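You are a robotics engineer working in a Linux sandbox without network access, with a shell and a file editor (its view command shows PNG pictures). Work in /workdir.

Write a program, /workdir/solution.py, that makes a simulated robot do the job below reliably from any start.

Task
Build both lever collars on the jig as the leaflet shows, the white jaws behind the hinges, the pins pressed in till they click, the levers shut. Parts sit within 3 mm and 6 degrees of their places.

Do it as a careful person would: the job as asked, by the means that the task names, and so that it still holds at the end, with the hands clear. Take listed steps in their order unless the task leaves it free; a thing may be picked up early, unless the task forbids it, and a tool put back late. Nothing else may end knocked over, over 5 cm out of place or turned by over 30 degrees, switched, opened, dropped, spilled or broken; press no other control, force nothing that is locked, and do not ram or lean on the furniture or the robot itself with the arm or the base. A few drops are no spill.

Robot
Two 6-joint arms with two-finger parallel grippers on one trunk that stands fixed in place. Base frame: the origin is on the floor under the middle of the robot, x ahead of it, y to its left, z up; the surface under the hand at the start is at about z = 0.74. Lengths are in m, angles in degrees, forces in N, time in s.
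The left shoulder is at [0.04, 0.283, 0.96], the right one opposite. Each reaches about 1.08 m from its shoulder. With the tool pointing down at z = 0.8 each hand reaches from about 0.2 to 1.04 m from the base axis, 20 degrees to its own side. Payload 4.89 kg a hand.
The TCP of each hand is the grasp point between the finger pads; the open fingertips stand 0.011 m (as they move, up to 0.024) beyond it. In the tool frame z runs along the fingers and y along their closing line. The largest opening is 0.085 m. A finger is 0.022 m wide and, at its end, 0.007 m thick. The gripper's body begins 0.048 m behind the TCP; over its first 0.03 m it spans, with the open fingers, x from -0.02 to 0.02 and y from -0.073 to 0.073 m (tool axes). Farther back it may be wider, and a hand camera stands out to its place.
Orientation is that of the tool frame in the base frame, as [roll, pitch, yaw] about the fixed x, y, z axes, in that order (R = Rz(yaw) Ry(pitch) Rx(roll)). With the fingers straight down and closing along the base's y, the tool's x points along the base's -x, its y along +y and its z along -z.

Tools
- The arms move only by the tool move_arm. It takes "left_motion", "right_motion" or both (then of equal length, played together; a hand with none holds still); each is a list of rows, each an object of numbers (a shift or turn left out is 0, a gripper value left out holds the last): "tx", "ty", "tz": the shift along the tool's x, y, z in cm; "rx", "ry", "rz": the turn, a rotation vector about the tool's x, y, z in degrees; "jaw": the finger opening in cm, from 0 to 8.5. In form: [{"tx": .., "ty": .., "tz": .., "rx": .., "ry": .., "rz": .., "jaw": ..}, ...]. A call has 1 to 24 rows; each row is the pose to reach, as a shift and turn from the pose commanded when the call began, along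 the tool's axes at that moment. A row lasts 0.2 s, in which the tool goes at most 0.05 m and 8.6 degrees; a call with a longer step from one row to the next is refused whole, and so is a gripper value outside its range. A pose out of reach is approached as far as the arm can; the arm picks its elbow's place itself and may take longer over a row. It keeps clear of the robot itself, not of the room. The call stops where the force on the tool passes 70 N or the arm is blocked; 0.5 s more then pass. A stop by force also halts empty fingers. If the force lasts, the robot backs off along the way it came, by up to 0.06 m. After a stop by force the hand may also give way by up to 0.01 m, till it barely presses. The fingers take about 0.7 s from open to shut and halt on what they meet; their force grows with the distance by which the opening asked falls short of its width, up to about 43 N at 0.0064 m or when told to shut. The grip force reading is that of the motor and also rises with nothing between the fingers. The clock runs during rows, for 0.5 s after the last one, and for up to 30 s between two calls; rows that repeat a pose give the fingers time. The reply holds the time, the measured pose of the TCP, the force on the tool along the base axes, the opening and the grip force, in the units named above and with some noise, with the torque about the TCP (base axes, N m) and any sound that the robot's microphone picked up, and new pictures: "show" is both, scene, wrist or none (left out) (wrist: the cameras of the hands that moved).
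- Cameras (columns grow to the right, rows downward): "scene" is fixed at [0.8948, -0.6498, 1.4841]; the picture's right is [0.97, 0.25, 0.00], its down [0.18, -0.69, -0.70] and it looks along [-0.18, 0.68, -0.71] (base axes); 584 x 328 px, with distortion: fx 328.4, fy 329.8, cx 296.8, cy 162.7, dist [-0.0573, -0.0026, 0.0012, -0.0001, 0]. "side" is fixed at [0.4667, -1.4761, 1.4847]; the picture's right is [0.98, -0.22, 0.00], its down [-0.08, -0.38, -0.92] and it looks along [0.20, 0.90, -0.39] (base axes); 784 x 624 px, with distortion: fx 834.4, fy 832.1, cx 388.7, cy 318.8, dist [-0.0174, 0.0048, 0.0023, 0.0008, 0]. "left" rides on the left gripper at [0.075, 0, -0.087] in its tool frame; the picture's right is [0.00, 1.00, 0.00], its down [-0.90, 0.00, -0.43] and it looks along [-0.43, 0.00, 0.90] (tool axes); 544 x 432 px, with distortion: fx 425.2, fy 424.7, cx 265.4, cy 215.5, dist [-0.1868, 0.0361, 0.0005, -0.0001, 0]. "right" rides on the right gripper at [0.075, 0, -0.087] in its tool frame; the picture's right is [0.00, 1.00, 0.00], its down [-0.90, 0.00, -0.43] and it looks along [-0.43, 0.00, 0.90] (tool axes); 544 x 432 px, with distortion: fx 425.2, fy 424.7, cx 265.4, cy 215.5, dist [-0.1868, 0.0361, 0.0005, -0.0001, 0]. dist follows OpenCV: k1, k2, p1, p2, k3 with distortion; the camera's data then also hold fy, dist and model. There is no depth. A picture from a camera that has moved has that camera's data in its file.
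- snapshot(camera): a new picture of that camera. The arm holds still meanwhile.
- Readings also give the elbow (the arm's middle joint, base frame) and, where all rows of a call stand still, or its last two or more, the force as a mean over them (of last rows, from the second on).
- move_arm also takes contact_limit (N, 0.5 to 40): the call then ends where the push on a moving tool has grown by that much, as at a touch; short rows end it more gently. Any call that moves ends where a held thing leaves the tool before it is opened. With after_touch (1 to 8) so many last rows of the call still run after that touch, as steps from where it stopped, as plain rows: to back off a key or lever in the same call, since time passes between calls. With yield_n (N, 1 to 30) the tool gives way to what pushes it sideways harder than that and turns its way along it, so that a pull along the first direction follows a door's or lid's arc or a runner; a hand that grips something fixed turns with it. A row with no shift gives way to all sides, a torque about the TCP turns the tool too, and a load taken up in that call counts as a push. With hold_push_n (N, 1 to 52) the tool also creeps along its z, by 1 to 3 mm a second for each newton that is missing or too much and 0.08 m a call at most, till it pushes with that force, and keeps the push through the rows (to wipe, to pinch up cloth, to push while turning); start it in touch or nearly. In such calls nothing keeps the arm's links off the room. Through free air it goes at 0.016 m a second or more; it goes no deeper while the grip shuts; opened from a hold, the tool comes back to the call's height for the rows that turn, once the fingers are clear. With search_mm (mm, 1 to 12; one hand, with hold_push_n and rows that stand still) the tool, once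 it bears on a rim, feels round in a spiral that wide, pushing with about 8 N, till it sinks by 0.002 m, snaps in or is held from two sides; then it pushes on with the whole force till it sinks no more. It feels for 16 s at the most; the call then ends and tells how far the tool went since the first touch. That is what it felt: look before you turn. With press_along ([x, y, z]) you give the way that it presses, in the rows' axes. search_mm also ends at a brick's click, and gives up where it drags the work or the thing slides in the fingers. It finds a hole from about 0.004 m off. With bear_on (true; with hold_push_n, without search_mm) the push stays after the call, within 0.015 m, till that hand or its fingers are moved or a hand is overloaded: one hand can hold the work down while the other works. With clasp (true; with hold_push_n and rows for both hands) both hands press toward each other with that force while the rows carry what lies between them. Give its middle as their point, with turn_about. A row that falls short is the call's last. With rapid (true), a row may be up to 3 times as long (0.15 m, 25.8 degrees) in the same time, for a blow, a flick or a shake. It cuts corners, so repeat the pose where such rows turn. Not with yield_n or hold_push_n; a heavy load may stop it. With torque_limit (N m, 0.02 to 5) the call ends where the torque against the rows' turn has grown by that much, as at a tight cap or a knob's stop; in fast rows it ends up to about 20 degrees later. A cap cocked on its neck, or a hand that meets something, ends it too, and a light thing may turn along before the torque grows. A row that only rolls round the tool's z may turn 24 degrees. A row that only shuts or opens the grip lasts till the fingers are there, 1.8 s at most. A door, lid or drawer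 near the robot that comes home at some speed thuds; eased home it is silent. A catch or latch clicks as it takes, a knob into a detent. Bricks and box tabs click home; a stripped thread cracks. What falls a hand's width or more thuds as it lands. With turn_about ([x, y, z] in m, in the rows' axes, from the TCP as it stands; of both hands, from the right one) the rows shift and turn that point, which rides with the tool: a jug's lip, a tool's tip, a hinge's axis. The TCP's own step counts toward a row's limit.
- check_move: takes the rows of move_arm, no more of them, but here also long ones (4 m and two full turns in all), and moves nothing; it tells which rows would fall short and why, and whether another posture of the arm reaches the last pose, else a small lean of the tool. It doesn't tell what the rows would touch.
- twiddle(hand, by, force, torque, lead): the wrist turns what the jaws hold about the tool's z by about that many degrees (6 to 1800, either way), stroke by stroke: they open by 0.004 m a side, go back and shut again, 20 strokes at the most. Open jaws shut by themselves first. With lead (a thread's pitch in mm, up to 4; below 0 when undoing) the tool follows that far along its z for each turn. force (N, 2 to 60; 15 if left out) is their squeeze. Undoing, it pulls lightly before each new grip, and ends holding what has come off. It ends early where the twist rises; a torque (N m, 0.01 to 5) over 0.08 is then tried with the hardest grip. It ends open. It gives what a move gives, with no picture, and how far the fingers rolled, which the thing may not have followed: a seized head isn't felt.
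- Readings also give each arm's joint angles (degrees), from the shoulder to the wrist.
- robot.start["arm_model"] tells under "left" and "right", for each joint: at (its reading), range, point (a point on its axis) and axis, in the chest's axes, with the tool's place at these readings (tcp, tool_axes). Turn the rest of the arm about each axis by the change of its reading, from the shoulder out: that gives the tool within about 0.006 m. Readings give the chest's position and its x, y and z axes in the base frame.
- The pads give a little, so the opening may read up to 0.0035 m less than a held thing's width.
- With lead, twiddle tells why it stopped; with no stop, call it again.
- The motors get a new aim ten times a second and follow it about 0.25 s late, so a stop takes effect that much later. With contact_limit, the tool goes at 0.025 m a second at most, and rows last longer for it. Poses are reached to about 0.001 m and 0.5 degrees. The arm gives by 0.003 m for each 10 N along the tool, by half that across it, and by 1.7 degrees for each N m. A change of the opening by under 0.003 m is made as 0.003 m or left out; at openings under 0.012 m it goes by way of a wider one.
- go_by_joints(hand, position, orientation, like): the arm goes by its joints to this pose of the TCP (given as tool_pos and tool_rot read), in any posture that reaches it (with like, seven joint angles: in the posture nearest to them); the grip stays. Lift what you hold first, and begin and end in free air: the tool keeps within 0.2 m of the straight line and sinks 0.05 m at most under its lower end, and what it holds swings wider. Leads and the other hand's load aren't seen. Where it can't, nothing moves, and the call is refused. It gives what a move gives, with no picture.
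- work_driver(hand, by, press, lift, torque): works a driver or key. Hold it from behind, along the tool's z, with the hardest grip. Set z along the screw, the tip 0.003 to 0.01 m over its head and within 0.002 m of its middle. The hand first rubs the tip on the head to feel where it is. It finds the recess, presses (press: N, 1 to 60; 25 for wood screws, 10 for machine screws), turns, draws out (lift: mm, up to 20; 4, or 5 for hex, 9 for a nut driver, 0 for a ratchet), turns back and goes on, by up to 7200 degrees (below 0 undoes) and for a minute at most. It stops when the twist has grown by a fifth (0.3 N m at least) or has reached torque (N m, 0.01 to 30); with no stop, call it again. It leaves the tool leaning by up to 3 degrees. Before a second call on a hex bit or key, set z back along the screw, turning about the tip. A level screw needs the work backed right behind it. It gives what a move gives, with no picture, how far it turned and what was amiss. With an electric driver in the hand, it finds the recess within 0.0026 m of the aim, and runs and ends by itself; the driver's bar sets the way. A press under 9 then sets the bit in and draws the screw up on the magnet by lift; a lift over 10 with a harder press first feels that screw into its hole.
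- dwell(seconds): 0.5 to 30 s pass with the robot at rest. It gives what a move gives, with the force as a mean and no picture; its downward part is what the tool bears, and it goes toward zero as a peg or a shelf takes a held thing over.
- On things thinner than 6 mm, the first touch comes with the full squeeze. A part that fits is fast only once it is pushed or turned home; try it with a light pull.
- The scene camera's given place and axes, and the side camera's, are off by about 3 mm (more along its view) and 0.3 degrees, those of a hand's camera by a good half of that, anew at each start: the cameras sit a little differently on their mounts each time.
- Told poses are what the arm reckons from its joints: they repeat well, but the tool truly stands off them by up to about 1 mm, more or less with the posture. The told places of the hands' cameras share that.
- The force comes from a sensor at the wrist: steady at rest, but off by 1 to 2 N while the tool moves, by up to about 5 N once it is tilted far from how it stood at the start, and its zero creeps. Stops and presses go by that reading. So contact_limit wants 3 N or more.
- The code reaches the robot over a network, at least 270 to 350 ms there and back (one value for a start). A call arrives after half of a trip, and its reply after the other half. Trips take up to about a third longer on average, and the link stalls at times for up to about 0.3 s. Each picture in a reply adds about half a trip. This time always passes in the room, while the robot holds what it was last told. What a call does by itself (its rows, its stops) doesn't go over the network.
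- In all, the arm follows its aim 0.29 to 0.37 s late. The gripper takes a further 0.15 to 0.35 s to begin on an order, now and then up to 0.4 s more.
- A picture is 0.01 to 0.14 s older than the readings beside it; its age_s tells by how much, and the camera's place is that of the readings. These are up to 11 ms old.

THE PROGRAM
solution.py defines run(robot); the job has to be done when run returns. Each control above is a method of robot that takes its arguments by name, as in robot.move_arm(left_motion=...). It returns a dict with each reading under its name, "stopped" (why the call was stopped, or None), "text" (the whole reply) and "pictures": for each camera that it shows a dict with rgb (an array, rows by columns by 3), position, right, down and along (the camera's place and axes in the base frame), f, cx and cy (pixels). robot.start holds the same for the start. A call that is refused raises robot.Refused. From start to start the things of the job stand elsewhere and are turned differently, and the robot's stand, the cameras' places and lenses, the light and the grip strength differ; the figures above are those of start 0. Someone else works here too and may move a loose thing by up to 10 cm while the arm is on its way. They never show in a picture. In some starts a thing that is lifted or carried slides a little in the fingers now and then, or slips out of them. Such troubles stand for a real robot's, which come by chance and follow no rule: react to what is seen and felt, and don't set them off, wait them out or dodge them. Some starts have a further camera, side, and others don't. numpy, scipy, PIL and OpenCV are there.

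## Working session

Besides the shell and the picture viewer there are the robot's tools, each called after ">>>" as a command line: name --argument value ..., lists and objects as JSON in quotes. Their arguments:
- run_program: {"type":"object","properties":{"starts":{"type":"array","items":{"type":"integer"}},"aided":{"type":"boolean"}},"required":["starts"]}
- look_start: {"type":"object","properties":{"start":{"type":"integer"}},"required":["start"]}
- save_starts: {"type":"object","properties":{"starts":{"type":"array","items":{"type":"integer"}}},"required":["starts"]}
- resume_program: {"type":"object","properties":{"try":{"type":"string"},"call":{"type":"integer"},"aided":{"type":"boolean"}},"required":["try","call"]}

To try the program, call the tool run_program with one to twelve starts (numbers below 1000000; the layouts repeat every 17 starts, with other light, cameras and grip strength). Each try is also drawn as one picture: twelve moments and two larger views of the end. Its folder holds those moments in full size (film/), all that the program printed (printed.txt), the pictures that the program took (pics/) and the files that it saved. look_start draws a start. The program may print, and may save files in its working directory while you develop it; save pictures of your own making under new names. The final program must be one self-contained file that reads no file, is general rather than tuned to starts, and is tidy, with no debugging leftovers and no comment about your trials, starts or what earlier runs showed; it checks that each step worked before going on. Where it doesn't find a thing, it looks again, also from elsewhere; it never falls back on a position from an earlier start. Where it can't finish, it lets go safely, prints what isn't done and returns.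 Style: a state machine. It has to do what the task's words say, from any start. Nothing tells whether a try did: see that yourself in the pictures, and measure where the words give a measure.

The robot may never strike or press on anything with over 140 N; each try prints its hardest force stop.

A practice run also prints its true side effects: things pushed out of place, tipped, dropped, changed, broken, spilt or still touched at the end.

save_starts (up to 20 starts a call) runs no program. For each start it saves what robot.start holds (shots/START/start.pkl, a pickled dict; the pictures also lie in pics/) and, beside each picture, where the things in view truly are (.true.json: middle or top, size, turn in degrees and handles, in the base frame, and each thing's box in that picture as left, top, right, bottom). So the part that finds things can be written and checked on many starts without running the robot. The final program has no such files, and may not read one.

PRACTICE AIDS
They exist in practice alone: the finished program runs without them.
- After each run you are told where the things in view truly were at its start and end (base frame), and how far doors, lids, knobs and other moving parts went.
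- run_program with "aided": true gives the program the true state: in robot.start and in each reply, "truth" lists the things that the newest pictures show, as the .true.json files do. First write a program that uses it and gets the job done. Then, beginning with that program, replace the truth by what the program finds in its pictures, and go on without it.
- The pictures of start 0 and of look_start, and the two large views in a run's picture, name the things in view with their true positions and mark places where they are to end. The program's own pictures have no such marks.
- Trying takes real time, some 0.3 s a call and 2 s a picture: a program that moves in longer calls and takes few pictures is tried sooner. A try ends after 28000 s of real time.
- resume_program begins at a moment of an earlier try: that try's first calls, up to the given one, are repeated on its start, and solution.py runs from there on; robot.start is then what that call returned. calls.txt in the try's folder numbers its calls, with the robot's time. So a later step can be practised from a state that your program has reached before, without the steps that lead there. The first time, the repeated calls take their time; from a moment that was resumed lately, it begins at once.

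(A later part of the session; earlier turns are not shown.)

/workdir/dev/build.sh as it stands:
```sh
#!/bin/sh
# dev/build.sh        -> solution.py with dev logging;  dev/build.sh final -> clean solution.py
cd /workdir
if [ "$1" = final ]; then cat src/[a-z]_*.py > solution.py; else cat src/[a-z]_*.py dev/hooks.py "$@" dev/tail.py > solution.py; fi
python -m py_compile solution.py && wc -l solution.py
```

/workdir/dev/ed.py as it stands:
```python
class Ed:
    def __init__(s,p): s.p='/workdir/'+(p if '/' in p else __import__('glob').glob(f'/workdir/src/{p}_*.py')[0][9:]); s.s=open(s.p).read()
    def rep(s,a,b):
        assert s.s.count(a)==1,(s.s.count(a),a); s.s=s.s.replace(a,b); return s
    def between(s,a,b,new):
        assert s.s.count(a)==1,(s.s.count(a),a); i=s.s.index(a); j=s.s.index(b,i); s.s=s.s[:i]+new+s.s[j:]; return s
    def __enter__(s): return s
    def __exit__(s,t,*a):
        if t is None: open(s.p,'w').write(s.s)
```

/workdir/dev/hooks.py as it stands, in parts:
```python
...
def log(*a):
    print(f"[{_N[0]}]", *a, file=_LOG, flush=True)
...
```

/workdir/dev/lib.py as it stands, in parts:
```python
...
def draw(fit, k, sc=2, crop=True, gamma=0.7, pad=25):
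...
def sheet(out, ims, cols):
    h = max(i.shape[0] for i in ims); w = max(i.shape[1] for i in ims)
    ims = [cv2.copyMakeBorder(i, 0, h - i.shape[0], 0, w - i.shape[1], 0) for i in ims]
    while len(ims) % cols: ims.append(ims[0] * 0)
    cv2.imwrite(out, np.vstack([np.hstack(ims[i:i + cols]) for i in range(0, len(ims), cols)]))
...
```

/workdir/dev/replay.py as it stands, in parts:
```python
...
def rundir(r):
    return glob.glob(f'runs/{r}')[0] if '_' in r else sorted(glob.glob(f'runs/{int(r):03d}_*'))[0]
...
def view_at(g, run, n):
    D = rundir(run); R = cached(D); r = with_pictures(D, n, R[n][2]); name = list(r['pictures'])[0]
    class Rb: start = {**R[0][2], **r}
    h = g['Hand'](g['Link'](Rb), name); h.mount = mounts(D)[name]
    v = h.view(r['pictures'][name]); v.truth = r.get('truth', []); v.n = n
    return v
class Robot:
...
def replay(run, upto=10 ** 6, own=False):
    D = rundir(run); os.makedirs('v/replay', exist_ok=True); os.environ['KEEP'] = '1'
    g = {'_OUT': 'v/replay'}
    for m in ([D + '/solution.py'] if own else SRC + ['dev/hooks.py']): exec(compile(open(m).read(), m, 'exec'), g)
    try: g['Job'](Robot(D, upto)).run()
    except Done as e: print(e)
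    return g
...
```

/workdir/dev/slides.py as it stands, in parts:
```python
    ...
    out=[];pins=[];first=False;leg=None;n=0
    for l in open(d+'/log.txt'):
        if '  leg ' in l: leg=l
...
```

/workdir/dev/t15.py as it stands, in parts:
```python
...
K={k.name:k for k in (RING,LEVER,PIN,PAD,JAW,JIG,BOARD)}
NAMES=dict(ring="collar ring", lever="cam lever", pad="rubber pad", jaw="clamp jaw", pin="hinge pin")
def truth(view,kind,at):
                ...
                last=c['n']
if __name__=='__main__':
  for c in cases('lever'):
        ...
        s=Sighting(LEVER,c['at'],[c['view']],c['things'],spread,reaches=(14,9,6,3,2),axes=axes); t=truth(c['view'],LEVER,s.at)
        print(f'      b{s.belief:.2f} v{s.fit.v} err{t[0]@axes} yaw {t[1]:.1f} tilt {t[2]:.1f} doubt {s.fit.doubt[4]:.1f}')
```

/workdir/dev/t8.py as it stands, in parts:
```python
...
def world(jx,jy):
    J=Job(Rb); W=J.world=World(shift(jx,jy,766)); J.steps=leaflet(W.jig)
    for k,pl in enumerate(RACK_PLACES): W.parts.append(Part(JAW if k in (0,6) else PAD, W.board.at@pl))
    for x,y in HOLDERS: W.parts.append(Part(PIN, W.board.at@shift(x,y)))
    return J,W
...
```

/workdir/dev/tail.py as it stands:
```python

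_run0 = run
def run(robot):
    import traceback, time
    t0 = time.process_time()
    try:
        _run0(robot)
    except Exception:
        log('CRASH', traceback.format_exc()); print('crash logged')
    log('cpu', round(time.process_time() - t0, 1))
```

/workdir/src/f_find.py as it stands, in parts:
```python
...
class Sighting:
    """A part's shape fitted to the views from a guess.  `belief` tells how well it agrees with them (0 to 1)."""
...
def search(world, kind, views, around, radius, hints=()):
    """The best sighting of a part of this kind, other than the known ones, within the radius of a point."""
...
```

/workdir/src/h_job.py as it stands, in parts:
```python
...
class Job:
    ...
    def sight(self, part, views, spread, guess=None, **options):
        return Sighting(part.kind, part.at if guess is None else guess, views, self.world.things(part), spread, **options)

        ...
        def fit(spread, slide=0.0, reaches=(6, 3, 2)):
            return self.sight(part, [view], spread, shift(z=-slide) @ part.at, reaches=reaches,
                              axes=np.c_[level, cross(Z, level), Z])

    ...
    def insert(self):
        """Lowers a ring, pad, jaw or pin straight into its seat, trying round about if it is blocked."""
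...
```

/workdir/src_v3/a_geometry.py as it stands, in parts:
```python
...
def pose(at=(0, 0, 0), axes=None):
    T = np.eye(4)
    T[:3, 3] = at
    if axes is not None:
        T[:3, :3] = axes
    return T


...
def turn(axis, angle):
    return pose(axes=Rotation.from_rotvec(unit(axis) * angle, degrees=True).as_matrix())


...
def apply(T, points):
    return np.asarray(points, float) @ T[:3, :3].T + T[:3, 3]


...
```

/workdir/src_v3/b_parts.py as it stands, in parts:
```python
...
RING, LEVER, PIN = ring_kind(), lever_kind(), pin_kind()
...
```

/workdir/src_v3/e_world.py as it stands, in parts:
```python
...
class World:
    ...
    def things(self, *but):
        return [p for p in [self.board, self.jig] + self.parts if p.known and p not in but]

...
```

```bash
cd /workdir && cat > dev/t20.py <<'EOF'
"""approach views of lying pins"""
import sys; sys.path.insert(0,'dev')
from t15 import *
import re
def lying():
    for run in sorted(glob.glob('runs/019_*')+glob.glob('runs/016_*')):
        L=open(run+'/log.txt').read().split('\n'); leg=None
        for a,b in zip(L,L[1:]):
            m=re.search(r'leg \w+ cost.*?part \[(.*?)\] y(\S+) t(\S+) lean (\d+)',a)
            if m: leg=m
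            if '> approach' in a and 'sight pin' in b and 'tilt 84' in b:
                n=int(b[1:b.index(']')]); v=replay.view_at(g,run[5:],n)
                p=np.array(leg[1].split(),float); yaw=float(leg[2])
                at=pose(p)@turn(Z,yaw)@turn(Y,84.3)
                t=min((t for t in v.truth if t['name']=='hinge pin' and 'size' in t),key=lambda t:np.linalg.norm(np.array(t['centre'])*1000-apply(at,PIN.middle)))
                yield run[5:],n,v,at,t,int(leg[4])
if __name__=='__main__':
  ims=[]
  for run,n,v,at,t,lean in lying():
    s=Sighting(PIN,at,[v],[],(2,2,0.3,0.2,0.2,4),reaches=(10,6,3,2))
    c=np.array(t['centre'])*1000
    print(run,n,lean,f'b{s.belief:.2f}',apply(at,PIN.middle)-c,apply(s.at,PIN.middle)-c,s.fit.v[5].round(1))
    if s.belief<0.45:
        s0=Sighting(PIN,at,[v],[],(0.01,)*6,reaches=(2,))
        ims+=[draw(s0.fit,0,sc=4,pad=14,gamma=0.8),draw(s.fit,0,sc=4,pad=14,gamma=0.8)]
  sheet('v/a.png',ims[:20],10)
EOF
python dev/t20.py
```

```text
016_start57 341 22 b0.55 [-0.   0.3 -0.3] [-1.1 -1.  -0.3] -0.2
016_start58 458 0 b0.52 [ 0.1 -0.3 -0.2] [ 0.1 -0.1 -0.2] 0.5
016_start58 475 30 b0.52 [ 0.6 -0.6 -0.1] [-0.9 -1.2 -0.2] -1.1
016_start60 352 0 b0.59 [-0.6 -0.1  0.2] [-0.2 -0.2  0.1] 0.3
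016_start62 345 0 b0.69 [-0.7 -0.2 -0.2] [-0.4 -0.1 -0.3] 0.2
016_start62 364 0 b0.69 [-0.1  0.7 -0.1] [ 0.3  0.8 -0.2] 0.0
016_start62 381 38 b0.35 [-0.9  0.3 -0.5] [ 0.7 -1.1 -0.5] -5.3
016_start63 355 46 b0.68 [0.3 1.7 1. ] [0.4 1.3 1. ] 0.3
016_start66 392 0 b0.65 [-0.1  0.1 -0. ] [-0.1  0.2 -0.1] -0.6
016_start66 415 38 b0.42 [0.1 0.5 0.5] [0.8 0.1 0.5] -3.3
016_start67 371 38 b0.42 [-0.1 -0.9 -0.4] [ 0.1 -0.7 -0.4] 2.4
016_start67 390 22 b0.43 [ 0.  -0.2 -0.1] [-1.3  0.7 -0.1] -3.6
016_start67 413 0 b0.59 [-0.6  0.2  0.2] [ 1.3 -0.4  0.2] 0.0
016_start67 429 38 b0.49 [-1.3  1.2 -0.2] [-0.1  0.3 -0.2] -1.9
019_start72 357 30 b0.39 [ 0.7 -0.6  0.6] [ 0.7 -0.9  0.6] 2.8
019_start74 361 22 b0.54 [0.1 0.  0.3] [-1.1 -1.3  0.3] -0.4
019_start75 443 0 b0.53 [ 0.4  0.2 -0.4] [ 0.6  0.2 -0.5] -0.4
019_start75 460 30 b0.54 [ 0.4 -0.2  0.3] [-0.6 -1.2  0.3] -3.3
019_start77 342 0 b0.59 [-0.2  0.  -0.4] [-0.5 -0.3 -0.5] -0.8
019_start77 359 38 b0.38 [ 0.2 -0.8  0.1] [ 1.1 -1.6  0.1] -5.1
019_start77 438 38 b0.37 [-0.  -0.1 -0.3] [ 0.7 -1.4 -0.3] -4.6
019_start79 343 0 b0.68 [-1.5 -0.1 -0.5] [-1.5  0.  -0.6] -0.2
019_start79 362 0 b0.70 [-1.4  0.3 -0.2] [-1.4  0.2 -0.3] -0.0
019_start79 379 38 b0.53 [-0.5 -0.2 -0.3] [-2.   0.8 -0.3] -0.3
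019_start83 350 0 b0.65 [-0.7  0.  -0.2] [-0.3 -0.1 -0.2] -0.4
019_start83 373 38 b0.36 [0.1 0.8 0.1] [1.1 0.2 0.1] -3.3
019_start84 337 22 b0.41 [ 0.2  0.7 -0.1] [-0.9  1.5 -0.1] -3.1
019_start84 364 0 b0.64 [-0.4  0.6  0.1] [0.2 0.9 0.1] -0.1
019_start84 380 38 b0.41 [-0.9  1.3 -0.4] [-1.1  1.4 -0.4] 0.2
019_start84 420 0 b0.63 [-0.6  0.7  0.3] [-0.1  0.6  0.2] 0.2
019_start84 438 38 b0.36 [-0.7  1.3 -0.3] [ 1.2 -0.  -0.3] -5.0
019_start84 461 22 b0.48 [0.4 0.8 0.8] [1.7 2.  0.8] 0.2
```

View /workdir/v/a.png

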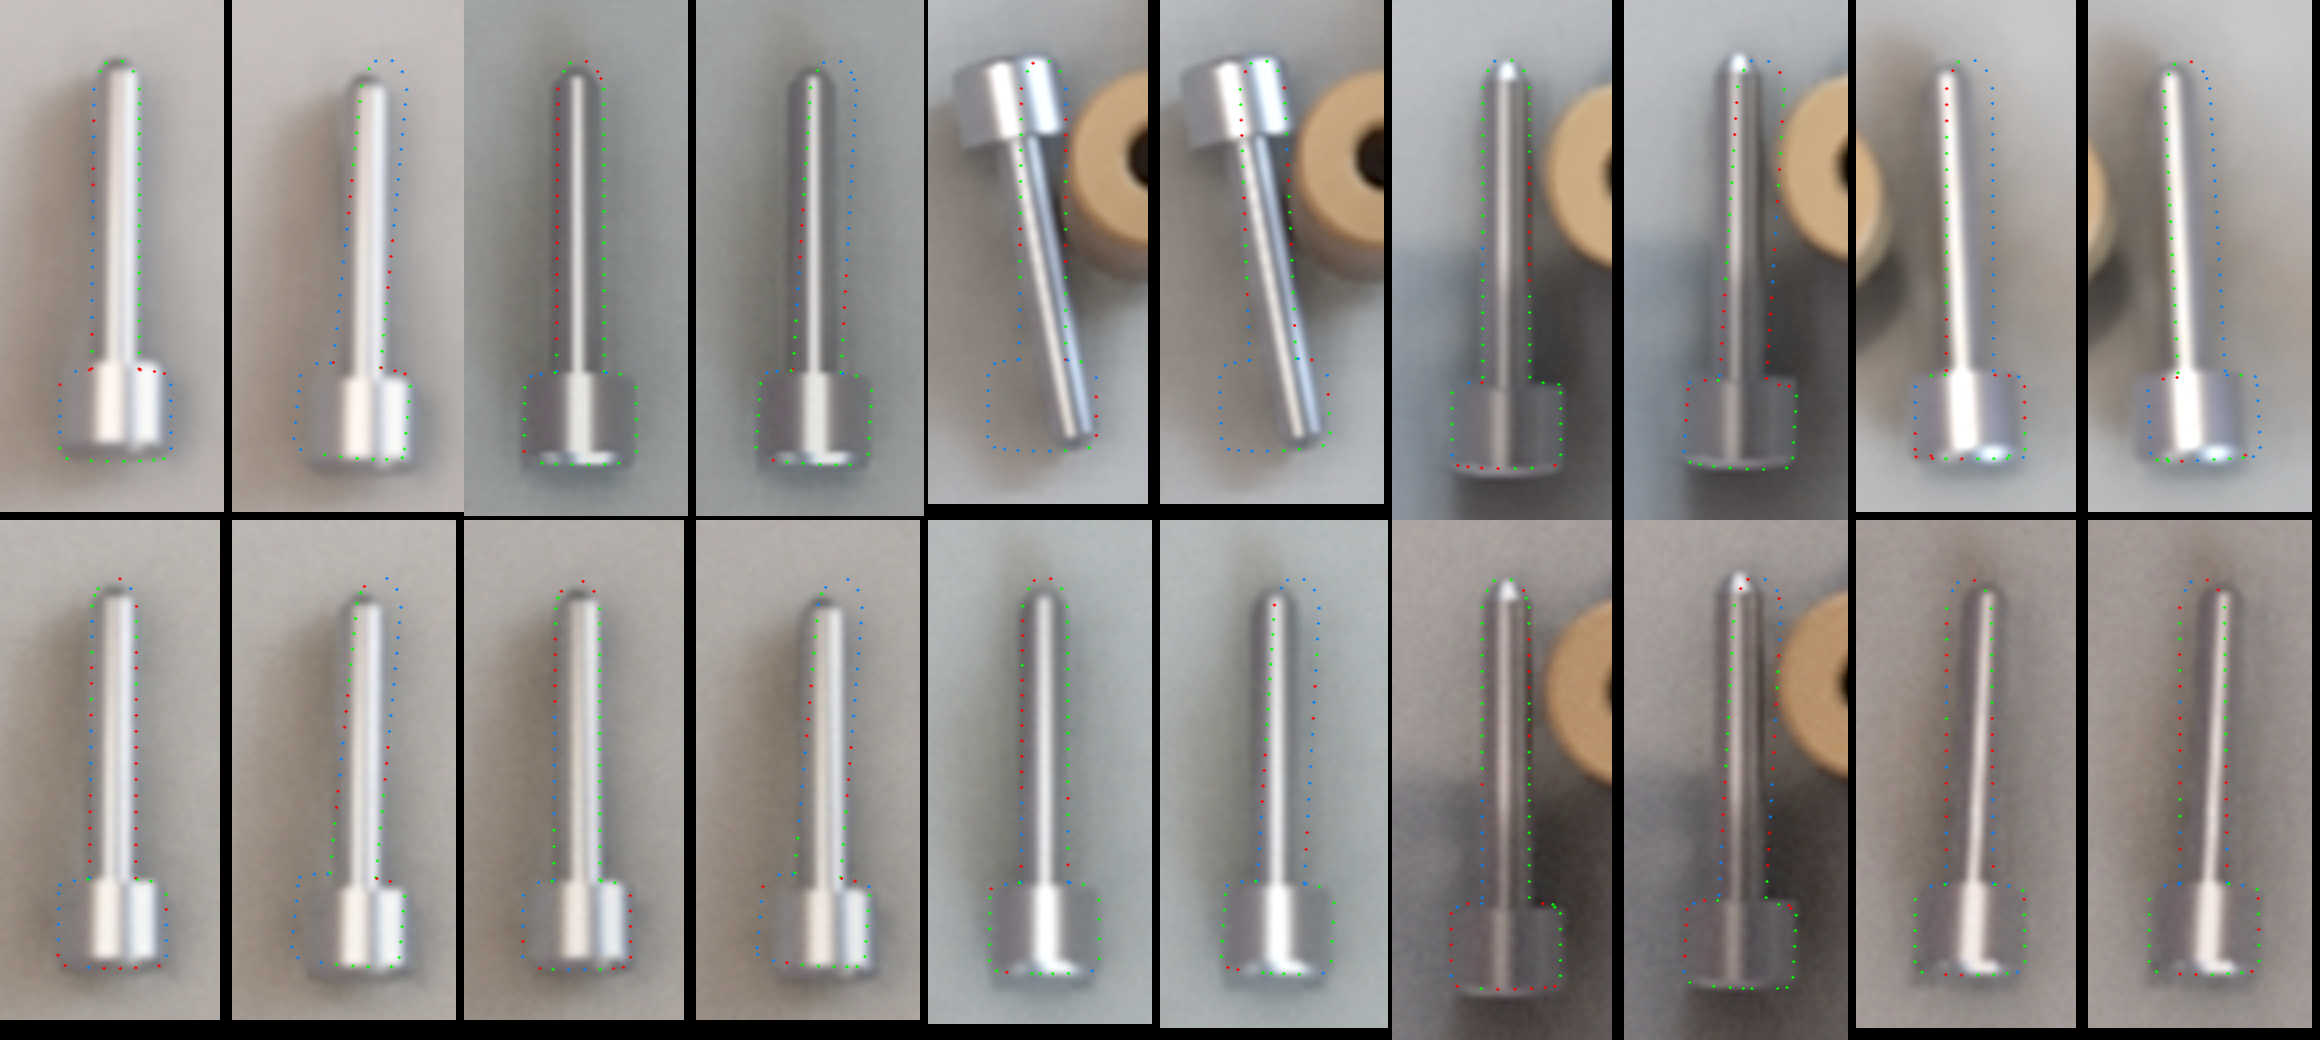

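```bash
cd /workdir && cat > dev/t21.py <<'EOF'
import sys; sys.path.insert(0,'dev')
from t20 import *
for run,n,v,at,t,lean in lying():
    c=np.array(t['centre'])*1000; out=f'{run} {n} {lean:2d} {apply(at,PIN.middle)-c}'
    for spread,reaches in (((1,1,0.3,0.2,0.2,1.5),(2,2)),((2,2,0.3,0.2,0.2,4),(2,2)),((2,2,0.3,0.2,0.2,4),(10,6,3,2))):
        s=Sighting(PIN,at,[v],[],spread,reaches=reaches)
        out+=f' | b{s.belief:.2f} {(apply(s.at,PIN.middle)-c)[:2]} {s.fit.v[5]:.1f}'
    print(out)
EOF
python dev/t21.py
```

```text
016_start57 341 22 [-0.   0.3 -0.3] | b0.62 [0.6 0. ] 1.4 | b0.62 [0.6 0. ] 1.6 | b0.55 [-1.1 -1. ] -0.2
016_start58 458  0 [ 0.1 -0.3 -0.2] | b0.53 [ 0.1 -0.1] 0.5 | b0.53 [ 0.1 -0.1] 0.5 | b0.52 [ 0.1 -0.1] 0.5
016_start58 475 30 [ 0.6 -0.6 -0.1] | b0.57 [ 0.5 -0.4] -1.1 | b0.57 [ 0.5 -0.4] -1.2 | b0.52 [-0.9 -1.2] -1.1
016_start60 352  0 [-0.6 -0.1  0.2] | b0.60 [-0.2 -0.2] 0.2 | b0.60 [-0.2 -0.2] 0.3 | b0.59 [-0.2 -0.2] 0.3
016_start62 345  0 [-0.7 -0.2 -0.2] | b0.69 [-0.4 -0.1] 0.2 | b0.69 [-0.4 -0.1] 0.2 | b0.69 [-0.4 -0.1] 0.2
016_start62 364  0 [-0.1  0.7 -0.1] | b0.69 [0.3 0.8] 0.0 | b0.69 [0.3 0.8] 0.0 | b0.69 [0.3 0.8] 0.0
016_start62 381 38 [-0.9  0.3 -0.5] | b0.51 [-0.8  0.6] -0.3 | b0.51 [-0.8  0.6] -0.3 | b0.35 [ 0.7 -1.1] -5.3
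016_start63 355 46 [0.3 1.7 1. ] | b0.66 [0.4 1.4] -0.0 | b0.66 [0.4 1.4] -0.0 | b0.68 [0.4 1.3] 0.3
016_start66 392  0 [-0.1  0.1 -0. ] | b0.65 [-0.1  0.1] -0.5 | b0.65 [-0.1  0.1] -0.6 | b0.65 [-0.1  0.2] -0.6
016_start66 415 38 [0.1 0.5 0.5] | b0.74 [-0.2  0.6] 0.6 | b0.74 [-0.2  0.6] 0.7 | b0.42 [0.8 0.1] -3.3
016_start67 371 38 [-0.1 -0.9 -0.4] | b0.39 [ 0.  -0.8] 1.2 | b0.40 [ 0.1 -0.8] 2.0 | b0.42 [ 0.1 -0.7] 2.4
016_start67 390 22 [ 0.  -0.2 -0.1] | b0.65 [-0.   0.5] -0.1 | b0.65 [-0.   0.5] -0.1 | b0.43 [-1.3  0.7] -3.6
016_start67 413  0 [-0.6  0.2  0.2] | b0.67 [-0.7  0.5] 0.0 | b0.67 [-0.7  0.5] 0.0 | b0.59 [ 1.3 -0.4] 0.0
016_start67 429 38 [-1.3  1.2 -0.2] | b0.56 [-0.1  0.3] -0.1 | b0.58 [-0.1  0.3] -0.1 | b0.49 [-0.1  0.3] -1.9
019_start72 357 30 [ 0.7 -0.6  0.6] | b0.35 [ 0.5 -0.5] 0.7 | b0.42 [ 0.7 -0.9] 2.7 | b0.39 [ 0.7 -0.9] 2.8
019_start74 361 22 [0.1 0.  0.3] | b0.59 [ 0.3 -0.4] 0.2 | b0.59 [ 0.4 -0.4] 0.6 | b0.54 [-1.1 -1.3] -0.4
019_start75 443  0 [ 0.4  0.2 -0.4] | b0.53 [0.6 0.2] -0.4 | b0.53 [0.6 0.2] -0.4 | b0.53 [0.6 0.2] -0.4
019_start75 460 30 [ 0.4 -0.2  0.3] | b0.73 [0.1 0.1] 0.1 | b0.72 [0.1 0.1] 0.1 | b0.54 [-0.6 -1.2] -3.3
019_start77 342  0 [-0.2  0.  -0.4] | b0.57 [-0.3 -0.3] -0.7 | b0.58 [-0.3 -0.3] -0.8 | b0.59 [-0.5 -0.3] -0.8
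019_start77 359 38 [ 0.2 -0.8  0.1] | b0.56 [-0.2  0.1] -0.3 | b0.57 [-0.3  0.1] -0.3 | b0.38 [ 1.1 -1.6] -5.1
019_start77 438 38 [-0.  -0.1 -0.3] | b0.52 [ 0.1 -0. ] 0.3 | b0.52 [ 0.1 -0. ] 0.3 | b0.37 [ 0.7 -1.4] -4.6
019_start79 343  0 [-1.5 -0.1 -0.5] | b0.68 [-1.5  0. ] -0.3 | b0.68 [-1.5  0. ] -0.3 | b0.68 [-1.5  0. ] -0.2
019_start79 362  0 [-1.4  0.3 -0.2] | b0.70 [-1.4  0.2] -0.1 | b0.70 [-1.4  0.2] -0.1 | b0.70 [-1.4  0.2] -0.0
019_start79 379 38 [-0.5 -0.2 -0.3] | b0.70 [-0.5 -0.3] -0.1 | b0.70 [-0.5 -0.3] -0.1 | b0.53 [-2.   0.8] -0.3
019_start83 350  0 [-0.7  0.  -0.2] | b0.65 [-0.3 -0. ] -0.4 | b0.65 [-0.3 -0.1] -0.4 | b0.65 [-0.3 -0.1] -0.4
019_start83 373 38 [0.1 0.8 0.1] | b0.60 [-0.1  0.7] 0.4 | b0.60 [-0.1  0.7] 0.5 | b0.36 [1.1 0.2] -3.3
019_start84 337 22 [ 0.2  0.7 -0.1] | b0.61 [0.2 1.3] 0.6 | b0.61 [0.2 1.3] 0.7 | b0.41 [-0.9  1.5] -3.1
019_start84 364  0 [-0.4  0.6  0.1] | b0.64 [0.1 0.9] -0.1 | b0.64 [0.2 0.9] -0.1 | b0.64 [0.2 0.9] -0.1
019_start84 380 38 [-0.9  1.3 -0.4] | b0.42 [-1.   1.4] 0.1 | b0.42 [-1.   1.4] 0.1 | b0.41 [-1.1  1.4] 0.2
019_start84 420  0 [-0.6  0.7  0.3] | b0.63 [-0.1  0.6] 0.2 | b0.63 [-0.1  0.6] 0.2 | b0.63 [-0.1  0.6] 0.2
019_start84 438 38 [-0.7  1.3 -0.3] | b0.54 [-0.3  1.8] -0.3 | b0.54 [-0.3  1.8] -0.3 | b0.36 [ 1.2 -0. ] -5.0
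019_start84 461 22 [0.4 0.8 0.8] | b0.68 [0.5 0.9] 0.5 | b0.68 [0.5 0.9] 0.5 | b0.48 [1.7 2. ] 0.2
```

```bash
cd /workdir && python3 - <<'EOF'
import sys
sys.path.insert(0,'/workdir/dev')
from ed import Ed
with Ed('h') as e:
    e.rep('''    def sight(self, part, views, spread, guess=None, **options):
        return Sighting(part.kind, part.at if guess is None else guess, views, self.world.things(part), spread, **options)
''','''    def sight(self, part, views, spread, guess=None, reaches=(8, 5, 3, 2), axes=None):
        """Fits a part from a guess.  The gleam on a pin can mislead a wide search, so a narrow one is tried as well."""
        guess, others = part.at if guess is None else guess, self.world.things(part)
        return max((Sighting(part.kind, guess, views, others, spread, widths, axes)
                    for widths in [reaches] + [(2, 2)] * (part.kind is PIN)), key=lambda s: s.belief)
''')
EOF
cat dev/hooks.py | head -120; cat v/held/log | tail -8
```

```text
# ---- development hooks (not part of the final program) ----
import pickle as _pickle, time as _time, os as _os
np.set_printoptions(precision=1, suppress=True, linewidth=220)
_OUT = globals().get("_OUT", ".")
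_LOG = open(_OUT + "/log.txt", "w"); _TR = open(_OUT + "/trace.txt", "w"); _REC = open(_OUT + "/replies.pk", "wb")
_N = [0]; _JOB = []; _CAP = [2200, 7]
def log(*a):
    print(f"[{_N[0]}]", *a, file=_LOG, flush=True)
note = lambda *a: log("##", *a)
def _record(reply, control, arguments):
    r = dict(reply)
    r["pictures"] = {k: {a: b for a, b in p.items() if a != "rgb"} for k, p in (reply.get("pictures") or {}).items()}
    _pickle.dump((control, arguments, r), _REC); _REC.flush()
_call0, _init0 = Link.call, Link.__init__
def _init(self, robot):
    _init0(self, robot); _record(robot.start, "start", {})
Link.__init__ = _init
def _call(self, control, **arguments):
    reply = _call0(self, control, **arguments)
    _N[0] += 1
    _record(reply, control, arguments)
    R = self.readings
    extra = [l for l in reply["text"].split("\n") if not l.startswith(("left", "right", "chest", "time", "stopped in"))]
    s = ""
    for h in ("left", "right"):
        if h + "_motion" in arguments or (control == "dwell"):
            s += f" {h[0]}{len(arguments.get(h + '_motion', ()))} p{np.array(R[h + '_tool_pos']) * 1000} r{R[h + '_tool_rot']} F{R[h + '_ft_force']} w{R[h + '_grip_width'] * 1000:.1f}"
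    print(f"[{_N[0]}] t{R['time']}{s}", {k: v for k, v in arguments.items() if not k.endswith("_motion") and k != "press_along"} or "", "STOP " + reply["stopped"][:80] if reply["stopped"] else "", extra or "", file=_TR, flush=True)
    return reply
Link.call = _call
_NAMES = dict(ring="collar ring", lever="cam lever", pad="rubber pad", jaw="clamp jaw", pin="hinge pin", jig="collar jig", board="collar board")
def _truth(kind, at):
    T = [t for t in _JOB[0].link.readings.get("truth", []) if t["name"] == _NAMES[kind.name] and "size" in t]
    if not T: return ""
    m = apply(at, kind.middle)
    t = min(T, key=lambda t: np.linalg.norm(np.array(t["centre"]) * 1000 - m))
    return f"T:{m - np.array(t['centre']) * 1000} yaw {wrap(heading(at[:3, 0]) - t['yaw']):.1f} tilt {angle_between(at[:3, 2], Z):.0f}/{t['tilt']}"
def _pose(at):
    return f"{at[:3, 3]} y{heading(at[:3, 0]):.1f} t{angle_between(at[:3, 2], Z):.1f}"
_jobinit = Job.__init__
def _ji(self, robot):
    _JOB[:] = [self]; _jobinit(self, robot)
Job.__init__ = _ji
def _wrap_state(name):
    f = getattr(Job, name)
    def g(self):
        t0 = _time.process_time()
        log(f"> {name} t{self.link.readings['time']:.0f}")
        if self.link.readings['time'] > _CAP[0] or self.troubles > _CAP[1]: raise SystemError("dev cap")
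        r = f(self)
        if name == "plan":
            L = self.leg
            T = L.part.at @ L.spin @ L.tool
            log(f"  leg {L.hand.name} cost {L.cost:.1f} grip {L.kind.grips.index(L.grip)} part {_pose(L.part.at)} lean {angle_between(T[:3, 2], -Z):.0f} roll {float(Posture(L.hand, T).roll):.0f} via {None if L.via is None else _pose(L.via)} cpu {_time.process_time() - t0:.1f}")
        if name == "survey":
            log("  mounts", *(np.array2string(h.mount, precision=3) for h in self.hands))
            for p in [self.world.jig, self.world.board] + self.world.parts: log("  ", p.kind.name, p.known, _pose(p.at))
        return r
    g.__name__ = name
    setattr(Job, name, g)
for _n in "find_jig survey locate plan approach pick set_down insert slide_in align check check_again press square shut inspect recover finish".split():
    _wrap_state(_n)
_SIGHTS = []
_sight0 = Job.sight
def _sight(self, part, views, spread, guess=None, **o):
    s = _sight0(self, part, views, spread, guess, **o)
    s.n, s.before = _N[0], part.at
    if _os.environ.get("KEEP"): _SIGHTS.append(s)
    if s.views:
        log(f"    sight {part.kind.name}{'*' if part is self.held else ''} b{s.belief:.2f} e{s.edges:.2f} c{s.colour:.2f} n{s.fit.count} d{np.r_[s.at[:3, 3] - part.at[:3, 3], wrap(heading(s.at[:3, 0]) - heading(part.at[:3, 0]))]} {_truth(part.kind, s.at)}")
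    else: log("    sight", part.kind.name, "out of view")
    return s
Job.sight = _sight
_measure0 = Job.measure
def _measure(self, step, views):
    r = _measure0(self, step, views)
    log(f"  measure {step.name}: {r} err {step.error(step.part.at)}")
    return r
Job.measure = _measure
_search0 = search
def search(world, kind, views, around, radius, hints=()):
    t0 = _time.process_time(); s = _search0(world, kind, views, around, radius, hints)
    log(f"  search {kind.name} at {around} cpu {_time.process_time() - t0:.1f}", s and f"b{s.belief:.2f} {_pose(s.at)} {_truth(kind, s.at)}")
    if s and _os.environ.get("KEEP"): s.n = _N[0]; _SIGHTS.append(s)
    return s
_feel0 = Job.feel
def _feel(self, *a, **k):
    r = _feel0(self, *a, **k)
    if self.held and self.step: log(f"    feel {r} err {self.step.error(self.held.at)} F{self.hand.force}")
    elif r: log(f"    feel touched, short by {self.hand.tool[:3, 3] - a[-1][:3, 3]} F{self.hand.force}")
    return r
Job.feel = _feel
_cal0 = calibrate
def calibrate(*a):
    r = _cal0(*a); log("  calibrate", r[0], _pose(r[1]), round(r[2], 2), _truth(JIG, r[1])); return r
both collars are built
019_start72 16 8
both collars are built
019_start75 17 17
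both collars are built
019_start74 15 10
both collars are built
019_start83 16 8
```

```bash
cd /workdir && pkill -f "xargs -P2"; pkill -f grab.py; grep -n "> locate" runs/019_start78/log.txt runs/019_start81/log.txt runs/019_start82/log.txt | head; cat > dev/rp.py <<'EOF'
import sys, os; os.environ['OMP_NUM_THREADS']=os.environ['OPENBLAS_NUM_THREADS']='1'
sys.path.insert(0,'dev')
import replay, cv2; cv2.setNumThreads(1)
run,upto=sys.argv[1],int(sys.argv[2]); out=f'v/replay/{run}'; os.makedirs(out,exist_ok=True)
g={'_OUT':out}
for m in replay.SRC+['dev/hooks.py']: exec(compile(open(m).read(),m,'exec'),g)
try: g['Job'](replay.Robot(replay.rundir(run),upto)).run()
except replay.Done as e: print(e)
EOF
```

```text
runs/019_start78/log.txt:27:[30] > locate t79
runs/019_start78/log.txt:37:[62] > locate t235
runs/019_start78/log.txt:43:[71] > locate t266
runs/019_start78/log.txt:49:[78] > locate t289
runs/019_start78/log.txt:55:[86] > locate t316
runs/019_start78/log.txt:61:[93] > locate t339
runs/019_start78/log.txt:67:[100] > locate t361
runs/019_start78/log.txt:73:[108] > locate t388
runs/019_start81/log.txt:27:[30] > locate t79
runs/019_start81/log.txt:35:[50] > locate t182
```

```bash
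cd /workdir && (timeout 550 python dev/rp.py 019_start78 30 & timeout 550 python dev/rp.py 019_start82 30; wait); for r in 78 82; do echo OLD; grep -E "search|  ring|  lever" runs/019_start$r/log.txt | head -12 | cut -c1-170; echo NEW;  grep -E "search|  ring|  lever" v/replay/019_start$r/log.txt | cut -c1-170; done
```

```text
end
OLD
[30]   search ring at [823.4 270.8 770.1] cpu 18.0 b0.67 [695.5 333.5 752. ] y97.9 t11.4 T:[-0.4  0.8  0.9] yaw -0.1 tilt 11/12
[30]   search ring at [823.4 270.8 770.1] cpu 19.7 b0.67 [695.5 333.5 752. ] y97.9 t11.4 T:[-0.4  0.8  0.9] yaw -0.1 tilt 11/12
[30]   search lever at [800.1 295.3 764.7] cpu 39.3 b0.67 [873.1 167.2 752.5] y-114.7 t0.0 T:[-0.4  1.3  1. ] yaw 0.3 tilt 0/0
[30]   search lever at [800.1 295.3 764.7] cpu 31.2 b0.51 [876.7 390.  753.3] y83.9 t90.6 T:[-0.2  1.5  1.1] yaw -0.1 tilt 91/90
[30]    ring False [695.5 333.5 752. ] y97.9 t11.4
[30]    ring False [695.5 333.5 752. ] y97.9 t11.4
[30]    lever True [873.1 167.2 752.5] y-114.7 t0.0
[30]    lever False [876.7 390.  753.3] y83.9 t90.6
[36]   search ring at [692.6 344.8 767.9] cpu 13.5 b0.75 [695.3 333.2 751.8] y98.0 t11.6 T:[-0.6  0.7  0.7] yaw 0.0 tilt 12/12
[43]   search ring at [692.6 344.8 767.9] cpu 2.4 b0.62 [695.3 333.3 751.7] y97.9 t11.2 T:[-0.5  0.6  0.7] yaw -0.1 tilt 11/12
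[49]   search lever at [861.8 362.5 754.1] cpu 3.9 b0.62 [877.2 389.2 751.9] y83.0 t90.6 T:[-0.2  1.1  0.5] yaw -1.0 tilt 91/90
[54]   search pin at [ 865.8 -254.2  752.2] cpu 12.9 b0.61 [ 871.7 -310.4  754.5] y70.9 t84.3 T:[-2.1  0.3 -0.3] yaw 122.9 tilt 84/84
NEW
[30]   search ring at [823.4 270.8 770.1] cpu 16.2 b0.67 [695.5 333.5 752. ] y97.9 t11.4 T:[-0.4  0.8  0.9] yaw -0.1 tilt 11/12
OLD
[32]   search ring at [873.5 170.3 769.2] cpu 22.9 b0.84 [954.2 152.5 751. ] y179.0 t0.0 T:[-0.2 -0.4 -1.1] yaw -0.0 tilt 0/0
[32]   search ring at [873.5 170.3 769.2] cpu 16.6 b0.83 [769.6  69.4 751.1] y86.7 t0.1 T:[-0.9 -0.1 -1. ] yaw -0.3 tilt 0/0
[32]   search lever at [850.3 194.9 763.8] cpu 55.9 b0.74 [895.3 252.2 746.3] y178.6 t90.0 T:[ 0.3 -0.  -1.1] yaw -0.4 tilt 90/90
[32]   search lever at [850.3 194.9 763.8] cpu 57.5 b0.74 [895.3 252.2 746.3] y178.6 t90.0 T:[ 0.3 -0.  -1.1] yaw -0.4 tilt 90/90
[32]    ring True [954.2 152.5 751. ] y179.0 t0.0
[32]    ring True [769.6  69.4 751.1] y86.7 t0.1
[32]    lever False [895.3 252.2 746.3] y178.6 t90.0
[32]    lever False [895.3 252.2 746.3] y178.6 t90.0
[38]   search lever at [924.3 264.  744.9] cpu 4.3 b0.66 [895.1 251.8 746.4] y178.6 t90.0 T:[-0.  -0.5 -1.1] yaw -0.4 tilt 90/90
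[44]   search lever at [924.3 264.  744.9] cpu 2.5 b0.59 [894.8 252.1 747. ] y178.6 t90.0 T:[-0.3 -0.1 -0.4] yaw -0.4 tilt 90/90
[278]   search lever at [924.  263.5 744.9] cpu 2.3 None
[282]   search lever at [924.  263.5 751.3] cpu 2.3 b0.89 [921.9  32.9 751. ] y-18.7 t0.0 T:[-0.2 -1.1 -0.5] yaw 0.3 tilt 0/0
NEWTraceback (most recent call last):
  File "/workdir/dev/rp.py", line 7, in <module>
    try: g['Job'](replay.Robot(replay.rundir(run),upto)).run()
         ~~~~~~~~~~~~~~~~~~~~~~~~~~~~~~~~~~~~~~~~~~~~~~~~~~~^^
  File "src/h_job.py", line 102, in run
    state = state()
  File "dev/hooks.py", line 51, in g
    r = f(self)
  File "src/h_job.py", line 314, in survey
    unsure += [part] * (sighting.belief < 0.5 or sighting.at[2, 2] < 0.999)
              ~~~~~~~^~~~~~~~~~~~~~~~~~~~~~~~~~~~~~~~~~~~~~~~~~~~~~~~~~~~~~
TypeError: can't multiply sequence by non-int of type 'numpy.bool'
```

```bash
cd /workdir && python3 - <<'EOF'
import sys
sys.path.insert(0,'/workdir/dev')
from ed import Ed
with Ed('h') as e:
    e.rep('''                    unsure += [part] * (sighting.belief < 0.5 or sighting.at[2, 2] < 0.999)
''','''                    if sighting.belief < 0.5 or sighting.at[2, 2] < 0.999:
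                        unsure.append(part)
''')
EOF
grep -n "\] \* (" src/*.py | cut -c1-200; (timeout 550 python dev/rp.py 019_start78 30 & timeout 550 python dev/rp.py 019_start82 32; wait); for r in 78 82; do echo NEW;  grep -E "search|  ring|  lever" v/replay/019_start$r/log.txt | cut -c1-170; done
```

```text
src/a_geometry.py:180:                loop = s.corners[:n] * (1 - t) + s.corners[n:] * t
src/b_parts.py:69:    profile = np.r_[[(11, t - 36)], corner, corner[::-1] * (-1, 1), [(-11, t - 36)]]
src/c_vision.py:137:        across = along[:, ::-1] * (1, -1)
src/c_vision.py:167:        along = self.across[:, None, ::-1] * (1, -1)
src/d_arm.py:95:        return [nudge(np.r_[A[:3, 3] * (1 - t) + B[:3, 3] * t, lean_a * (1 - t) + lean_b * t])
src/h_job.py:74:            return [self.seat @ LEVER_OPEN] + [self.seat @ LEVER_BESIDE] * (not self.engaged(part))
src/h_job.py:220:                    for widths in [reaches] + [(2, 2)] * (part.kind is PIN)), key=lambda s: s.belief)
end
end
NEW
[30]   search ring at [823.4 270.8 770.1] cpu 16.0 b0.67 [695.5 333.5 752. ] y97.9 t11.4 T:[-0.4  0.8  0.9] yaw -0.1 tilt 11/12
[30]   search ring at [823.4 270.8 770.1] cpu 16.7 b0.65 [755.  170.7 753. ] y-179.9 t0.0 T:[-0.5  0.6  0.9] yaw 0.1 tilt 0/0
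[30]   search lever at [800.1 295.3 764.7] cpu 43.8 b0.67 [873.1 167.2 752.5] y-114.7 t0.0 T:[-0.4  1.3  1. ] yaw 0.3 tilt 0/0
[30]   search lever at [800.1 295.3 764.7] cpu 34.6 b0.51 [876.7 390.  753.3] y83.9 t90.6 T:[-0.2  1.5  1.1] yaw -0.1 tilt 91/90
[30]    ring False [695.5 333.5 752. ] y97.9 t11.4
[30]    ring True [755.  170.7 753. ] y-179.9 t0.0
[30]    lever True [873.1 167.2 752.5] y-114.7 t0.0
[30]    lever False [876.7 390.  753.3] y83.9 t90.6
NEW
[32]   search ring at [873.5 170.3 769.2] cpu 19.9 b0.84 [954.2 152.5 751. ] y179.0 t0.0 T:[-0.2 -0.4 -1.1] yaw -0.0 tilt 0/0
[32]   search ring at [873.5 170.3 769.2] cpu 13.9 b0.83 [769.6  69.4 751.1] y86.7 t0.1 T:[-0.9 -0.1 -1. ] yaw -0.3 tilt 0/0
[32]   search lever at [850.3 194.9 763.8] cpu 42.1 b0.74 [895.3 252.2 746.3] y178.6 t90.0 T:[ 0.3 -0.  -1.1] yaw -0.4 tilt 90/90
[32]   search lever at [850.3 194.9 763.8] cpu 41.8 b0.74 [922.   33.4 751. ] y-18.7 t0.0 T:[-0.1 -0.6 -0.6] yaw 0.3 tilt 0/0
[32]    ring True [954.2 152.5 751. ] y179.0 t0.0
[32]    ring True [769.6  69.4 751.1] y86.7 t0.1
[32]    lever False [895.3 252.2 746.3] y178.6 t90.0
[32]    lever True [922.   33.4 751. ] y-18.7 t0.0
```

```bash
cd /workdir && dev/build.sh && cp -r src src_v4
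```

```text
2145 solution.py
```

>>> run_program --starts '[94]' --aided true

```text
start 94: the program ran to its end; ended at 1007 s after 422 calls; force stops 0; side effects: none; picture: runs/020_start94/film.png
truly, at the start (base frame, m): collar ring middle [0.697, 0.12, 0.77], turned 180.0 degrees; clamp jaw middle [0.679, -0.24, 0.767], turned 0.0 degrees; rubber pad middle [0.679, -0.29, 0.767], turned 0.0 degrees; rubber pad middle [0.679, -0.34, 0.767], turned 0.0 degrees; rubber pad middle [0.679, -0.39, 0.767], turned 0.0 degrees; cam lever middle [0.835, 0.11, 0.764], turned 180.0 degrees; collar ring middle [0.711, 0.327, 0.765], turned 106.0 degrees; clamp jaw middle [0.739, -0.34, 0.767], turned 0.0 degrees; rubber pad middle [0.739, -0.39, 0.767], turned 0.0 degrees; rubber pad middle [0.739, -0.24, 0.767], turned 0.0 degrees; rubber pad middle [0.739, -0.29, 0.767], turned 0.0 degrees; cam lever middle [0.835, 0.21, 0.764], turned 180.0 degrees; hinge pin middle [0.811, -0.251, 0.757], turned -128.0 degrees; hinge pin middle [0.815, -0.34, 0.774], turned -90.0 degrees; collar jig middle [0.727, -0.07, 0.762], turned -90.0 degrees; collar board middle [0.765, -0.07, 0.761], turned -90.0 degrees
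truly, at the end (base frame, m): collar ring middle [0.727, -0.005, 0.784], turned 180.0 degrees; clamp jaw middle [0.707, -0.005, 0.786], turned 180.0 degrees; rubber pad middle [0.735, 0.023, 0.786], turned 90.0 degrees; rubber pad middle [0.763, -0.121, 0.786], turned 1.0 degrees; rubber pad middle [0.734, -0.092, 0.786], turned 90.0 degrees; cam lever middle [0.703, -0.03, 0.784], turned 180.0 degrees; collar ring middle [0.726, -0.12, 0.784], turned -180.0 degrees; clamp jaw middle [0.706, -0.121, 0.786], turned -180.0 degrees; rubber pad middle [0.735, -0.149, 0.786], turned -90.0 degrees; rubber pad middle [0.764, -0.005, 0.786], turned 0.0 degrees; rubber pad middle [0.735, -0.034, 0.786], turned -90.0 degrees; cam lever middle [0.702, -0.146, 0.784], turned 180.0 degrees; hinge pin middle [0.688, -0.121, 0.789], turned -135.0 degrees; hinge pin middle [0.689, -0.005, 0.789], turned 164.0 degrees; collar jig middle [0.727, -0.07, 0.762], turned -90.0 degrees
both collars are built
```

```bash
cd /workdir && cat runs/020_start94/log.txt | cut -c1-200 | sed -n '/pin of ring 1/,/shutting/p' | grep -v "sight jig" | head -70; cat dev/sum.sh
```

```text
[312] ## step: pin of ring 1
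[312] > plan t756
[312]   leg right cost 1.5 grip 0 part [ 815.2 -340.7  753.1] y0.0 t0.0 lean 0 roll 34 via None cpu 0.4
[312] > approach t756
[315]     sight pin b0.76 e0.76 c1.00 n28 d[-0.5 -0.3  0.  -0. ] T:[-0.3 -1.   1.1] yaw 90.0 tilt 0/0
[315] > pick t765
[320] > insert t775
[326]     feel True err [-11.    1.   35.6   0.1   0.3   0. ] F[-0.8 -0.4  1.5]
[328]     sight ring b0.82 e0.88 c0.97 n416 d[-0.  -1.1  0.5 -0. ] T:[-0.4 -0.5  1. ] yaw 0.3 tilt 0/0
[328]     sight pin* b0.55 e0.69 c0.89 n49 d[ 0.  -0.2  1.1 -0. ] T:[-0.5  0.2  1.6] yaw -60.4 tilt 0/0
[330]     feel True err [-0.3  0.5 20.4  0.2 -0.2 -0.2] F[ 0.  -0.6 -0.4]
[331] > check t798
[333]     sight ring b0.83 e0.89 c0.97 n452 d[-0.3  0.2  0.3  0.4] T:[-0.4 -0.8  0.9] yaw -0.3 tilt 0/0
[333]     sight pin b0.01 e0.09 c0.35 n24 d[  0.   -0.1 -18.8  75.5] T:[  0.2  -0.6 -18.8] yaw 15.7 tilt 1/1
[333]     sight pin b0.03 e0.10 c0.49 n25 d[ -0.4  -0.1 -14.   75.5] T:[ -0.6  -0.7 -13.9] yaw 15.7 tilt 0/1
[333]     sight pin b0.17 e0.36 c0.69 n26 d[-0.3 -0.1 -7.1 75.5] T:[-0.4 -0.7 -7.1] yaw 15.7 tilt 0/1
[333]     sight pin b0.51 e0.71 c0.85 n26 d[-0.2 -0.1 -0.2 75.5] T:[-0.2 -0.7 -0.1] yaw 15.7 tilt 0/1
[333]     sight pin b0.53 e0.76 c0.84 n31 d[-0.1  0.2  1.2 75.5] T:[-0.2 -0.2  1.2] yaw 15.7 tilt 0/1
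[333]     sight pin b0.34 e0.45 c0.87 n34 d[ 0.  -0.1  9.5 75.5] T:[ 0.2 -0.6  9.6] yaw 15.7 tilt 1/1
[333]   measure pin of ring 1: True err [-0.1 -0.3 21.6  0.4 -0.1  0. ]
[333] > press t802
[336]     feel touched, short by [ 0.2  0.  23.3] F[-0.4 -0.4 -0.2]
[339] ## step: pin of ring 2
[339] > plan t814
[339]   leg right cost 21.4 grip 1 part [ 788.9 -247.1  755.5] y-10.3 t84.3 lean 0 roll -13 via [ 879.6 -212.2  755.7] y150.0 t84.3 cpu 1.3
[339] > approach t814
[342]     sight pin b0.60 e0.60 c0.99 n62 d[ 0.7  0.2 -0.1 -0.4] T:[0.  0.1 0.6] yaw 117.3 tilt 84/84
[342] > pick t822
[345]     feel touched, short by [ 0.4 -0.4  1.8] F[-0.4 -0.2  1. ]
[347] > set_down t833
[352]     sight pin* b0.55 e0.78 c0.84 n18 d[-0.1  0.   2.4 -0. ] T:[ 0.3 -0.2  1.8] yaw 119.1 tilt 84/84
[354]     feel True err [-192.2   91.3  -14.4   41.9   73.     0.4] F[-0.7  0.   0.4]
[358]     sight pin b0.69 e0.69 c1.00 n62 d[-0.2  0.5  2.4 -1. ] T:[-0.4  0.3  0.9] yaw 117.1 tilt 84/84
[358] > locate t855
[358] ## step: pin of ring 2
[358] > plan t855
[358]   leg right cost 7.0 grip 0 part [ 879.6 -211.6  755.7] y150.1 t84.3 lean 38 roll 142 via None cpu 0.1
[358] > approach t855
[360]     sight pin b0.67 e0.68 c0.99 n62 d[-0.4  0.8 -0.  -0. ] T:[-0.8  1.1  0.9] yaw 117.1 tilt 84/84
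[360] > pick t859
[363]     feel touched, short by [0.5 0.1 1.1] F[-0.6 -0.1 -0.5]
[365] > insert t871
[371]     feel True err [-10.4   0.3  35.1  -0.2   0.2   0.2] F[-1.7  0.7  1.3]
[373]     sight ring b0.90 e0.93 c0.98 n442 d[-0.   0.   0.1  0. ] T:[-0.2 -1.   0.6] yaw -0.3 tilt 0/0
[373]     sight pin* b0.34 e0.78 c0.66 n76 d[-0.4  0.5 -1.2  0. ] T:[ 1.1  0.5 -0.7] yaw 162.5 tilt 1/1
[375]     feel True err [ 0.5  0.3 35.1  0.1 -0.3 -0.2] F[-1.1  1.3  0.9]
[377]     sight ring b0.77 e0.92 c0.91 n440 d[0.2 0.1 0.3 0. ] T:[ 0.  -1.1  0.8] yaw -0.2 tilt 0/0
[377]     sight pin* b0.29 e0.69 c0.65 n77 d[ 0.  -0.1  0.1 -0. ] T:[ 1.5 -0.1  1. ] yaw 163.1 tilt 0/1
[379]     feel True err [ 0.4 -0.4 21.5 -0.3  0.3  0.2] F[-1.6  1.3  0.4]
[380] > check t901
[382]     sight ring b0.84 e0.90 c0.96 n414 d[-0.6  0.  -0.   0.5] T:[-0.5 -1.3  0.5] yaw 0.2 tilt 0/0
[382]     sight pin b0.02 e0.16 c0.38 n30 d[ -0.2  -0.7 -20.7 150.2] T:[  0.5  -0.3 -21.5] yaw -45.8 tilt 0/3
[382]     sight pin b0.05 e0.18 c0.52 n32 d[ -0.3  -0.6 -14.5 150.2] T:[  0.3  -0.1 -15.3] yaw -45.8 tilt 0/3
[382]     sight pin b0.15 e0.36 c0.64 n39 d[ -0.3  -0.7  -9.4 150.2] T:[  0.2  -0.1 -10.2] yaw -45.8 tilt 1/3
[382]     sight pin b0.35 e0.57 c0.78 n45 d[ -0.4  -0.5  -3.8 150.2] T:[ 0.2  0.  -4.6] yaw -45.8 tilt 1/3
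[382]     sight pin b0.51 e0.67 c0.88 n53 d[ -0.5  -0.5   0.9 150.2] T:[0.  0.1 0.1] yaw -45.8 tilt 1/3
[382]     sight pin b0.39 e0.45 c0.92 n62 d[ -0.5  -0.5   7.7 150.2] T:[0.  0.2 6.9] yaw -45.8 tilt 1/3
[382]   measure pin of ring 2: True err [ 0.3 -0.3 22.5  0.5  0.5 -0. ]
[382] > press t904
[385]     feel touched, short by [ 0.6 -0.  24.9] F[-0.5  0.2  0.6]
[389] ## step: shutting the lever of ring 1
[415]   measure pin of ring 1: True err [ 0.   0.2  7.8 -0.3  0.3 -0. ]
[415]     sight lever b0.48 e0.62 c0.88 n254 d[-0.2 -0.   0.4  0. ] T:[-0.2 -0.2  0.5] yaw -0.2 tilt 0/0
[415]     sight lever b0.15 e0.21 c0.85 n259 d[ 1.5  1.5 -0.3 -8.3] T:[-2.2 -0.5 -0.2] yaw -8.6 tilt 0/0
[415]     sight lever b0.03 e0.15 c0.43 n274 d[ -0.4  -0.1   0.3 -22.1] T:[-10.8  -4.    0.4] yaw -22.4 tilt 0/0
[415]     sight lever b0.01 e0.15 c0.21 n283 d[ -0.8  -0.4  -0.1 -33.3] T:[-16.7  -4.6   0. ] yaw -33.6 tilt 0/0
[415]   measure shutting the lever of ring 1: True err [ 0.6  0.3 -0.   0.   0.   0.2]
#!/bin/sh
# summary of troubles in the logs of a run
for d in /workdir/runs/$1*; do echo "== $(basename $d) $(tail -1 $d/log.txt | cut -c1-40)"; grep -E "trouble|amiss|can't|> check_again|> set_down|CRASH|Error" $d/log.txt | cut -c1-110 | head -${2:-12}; done
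```

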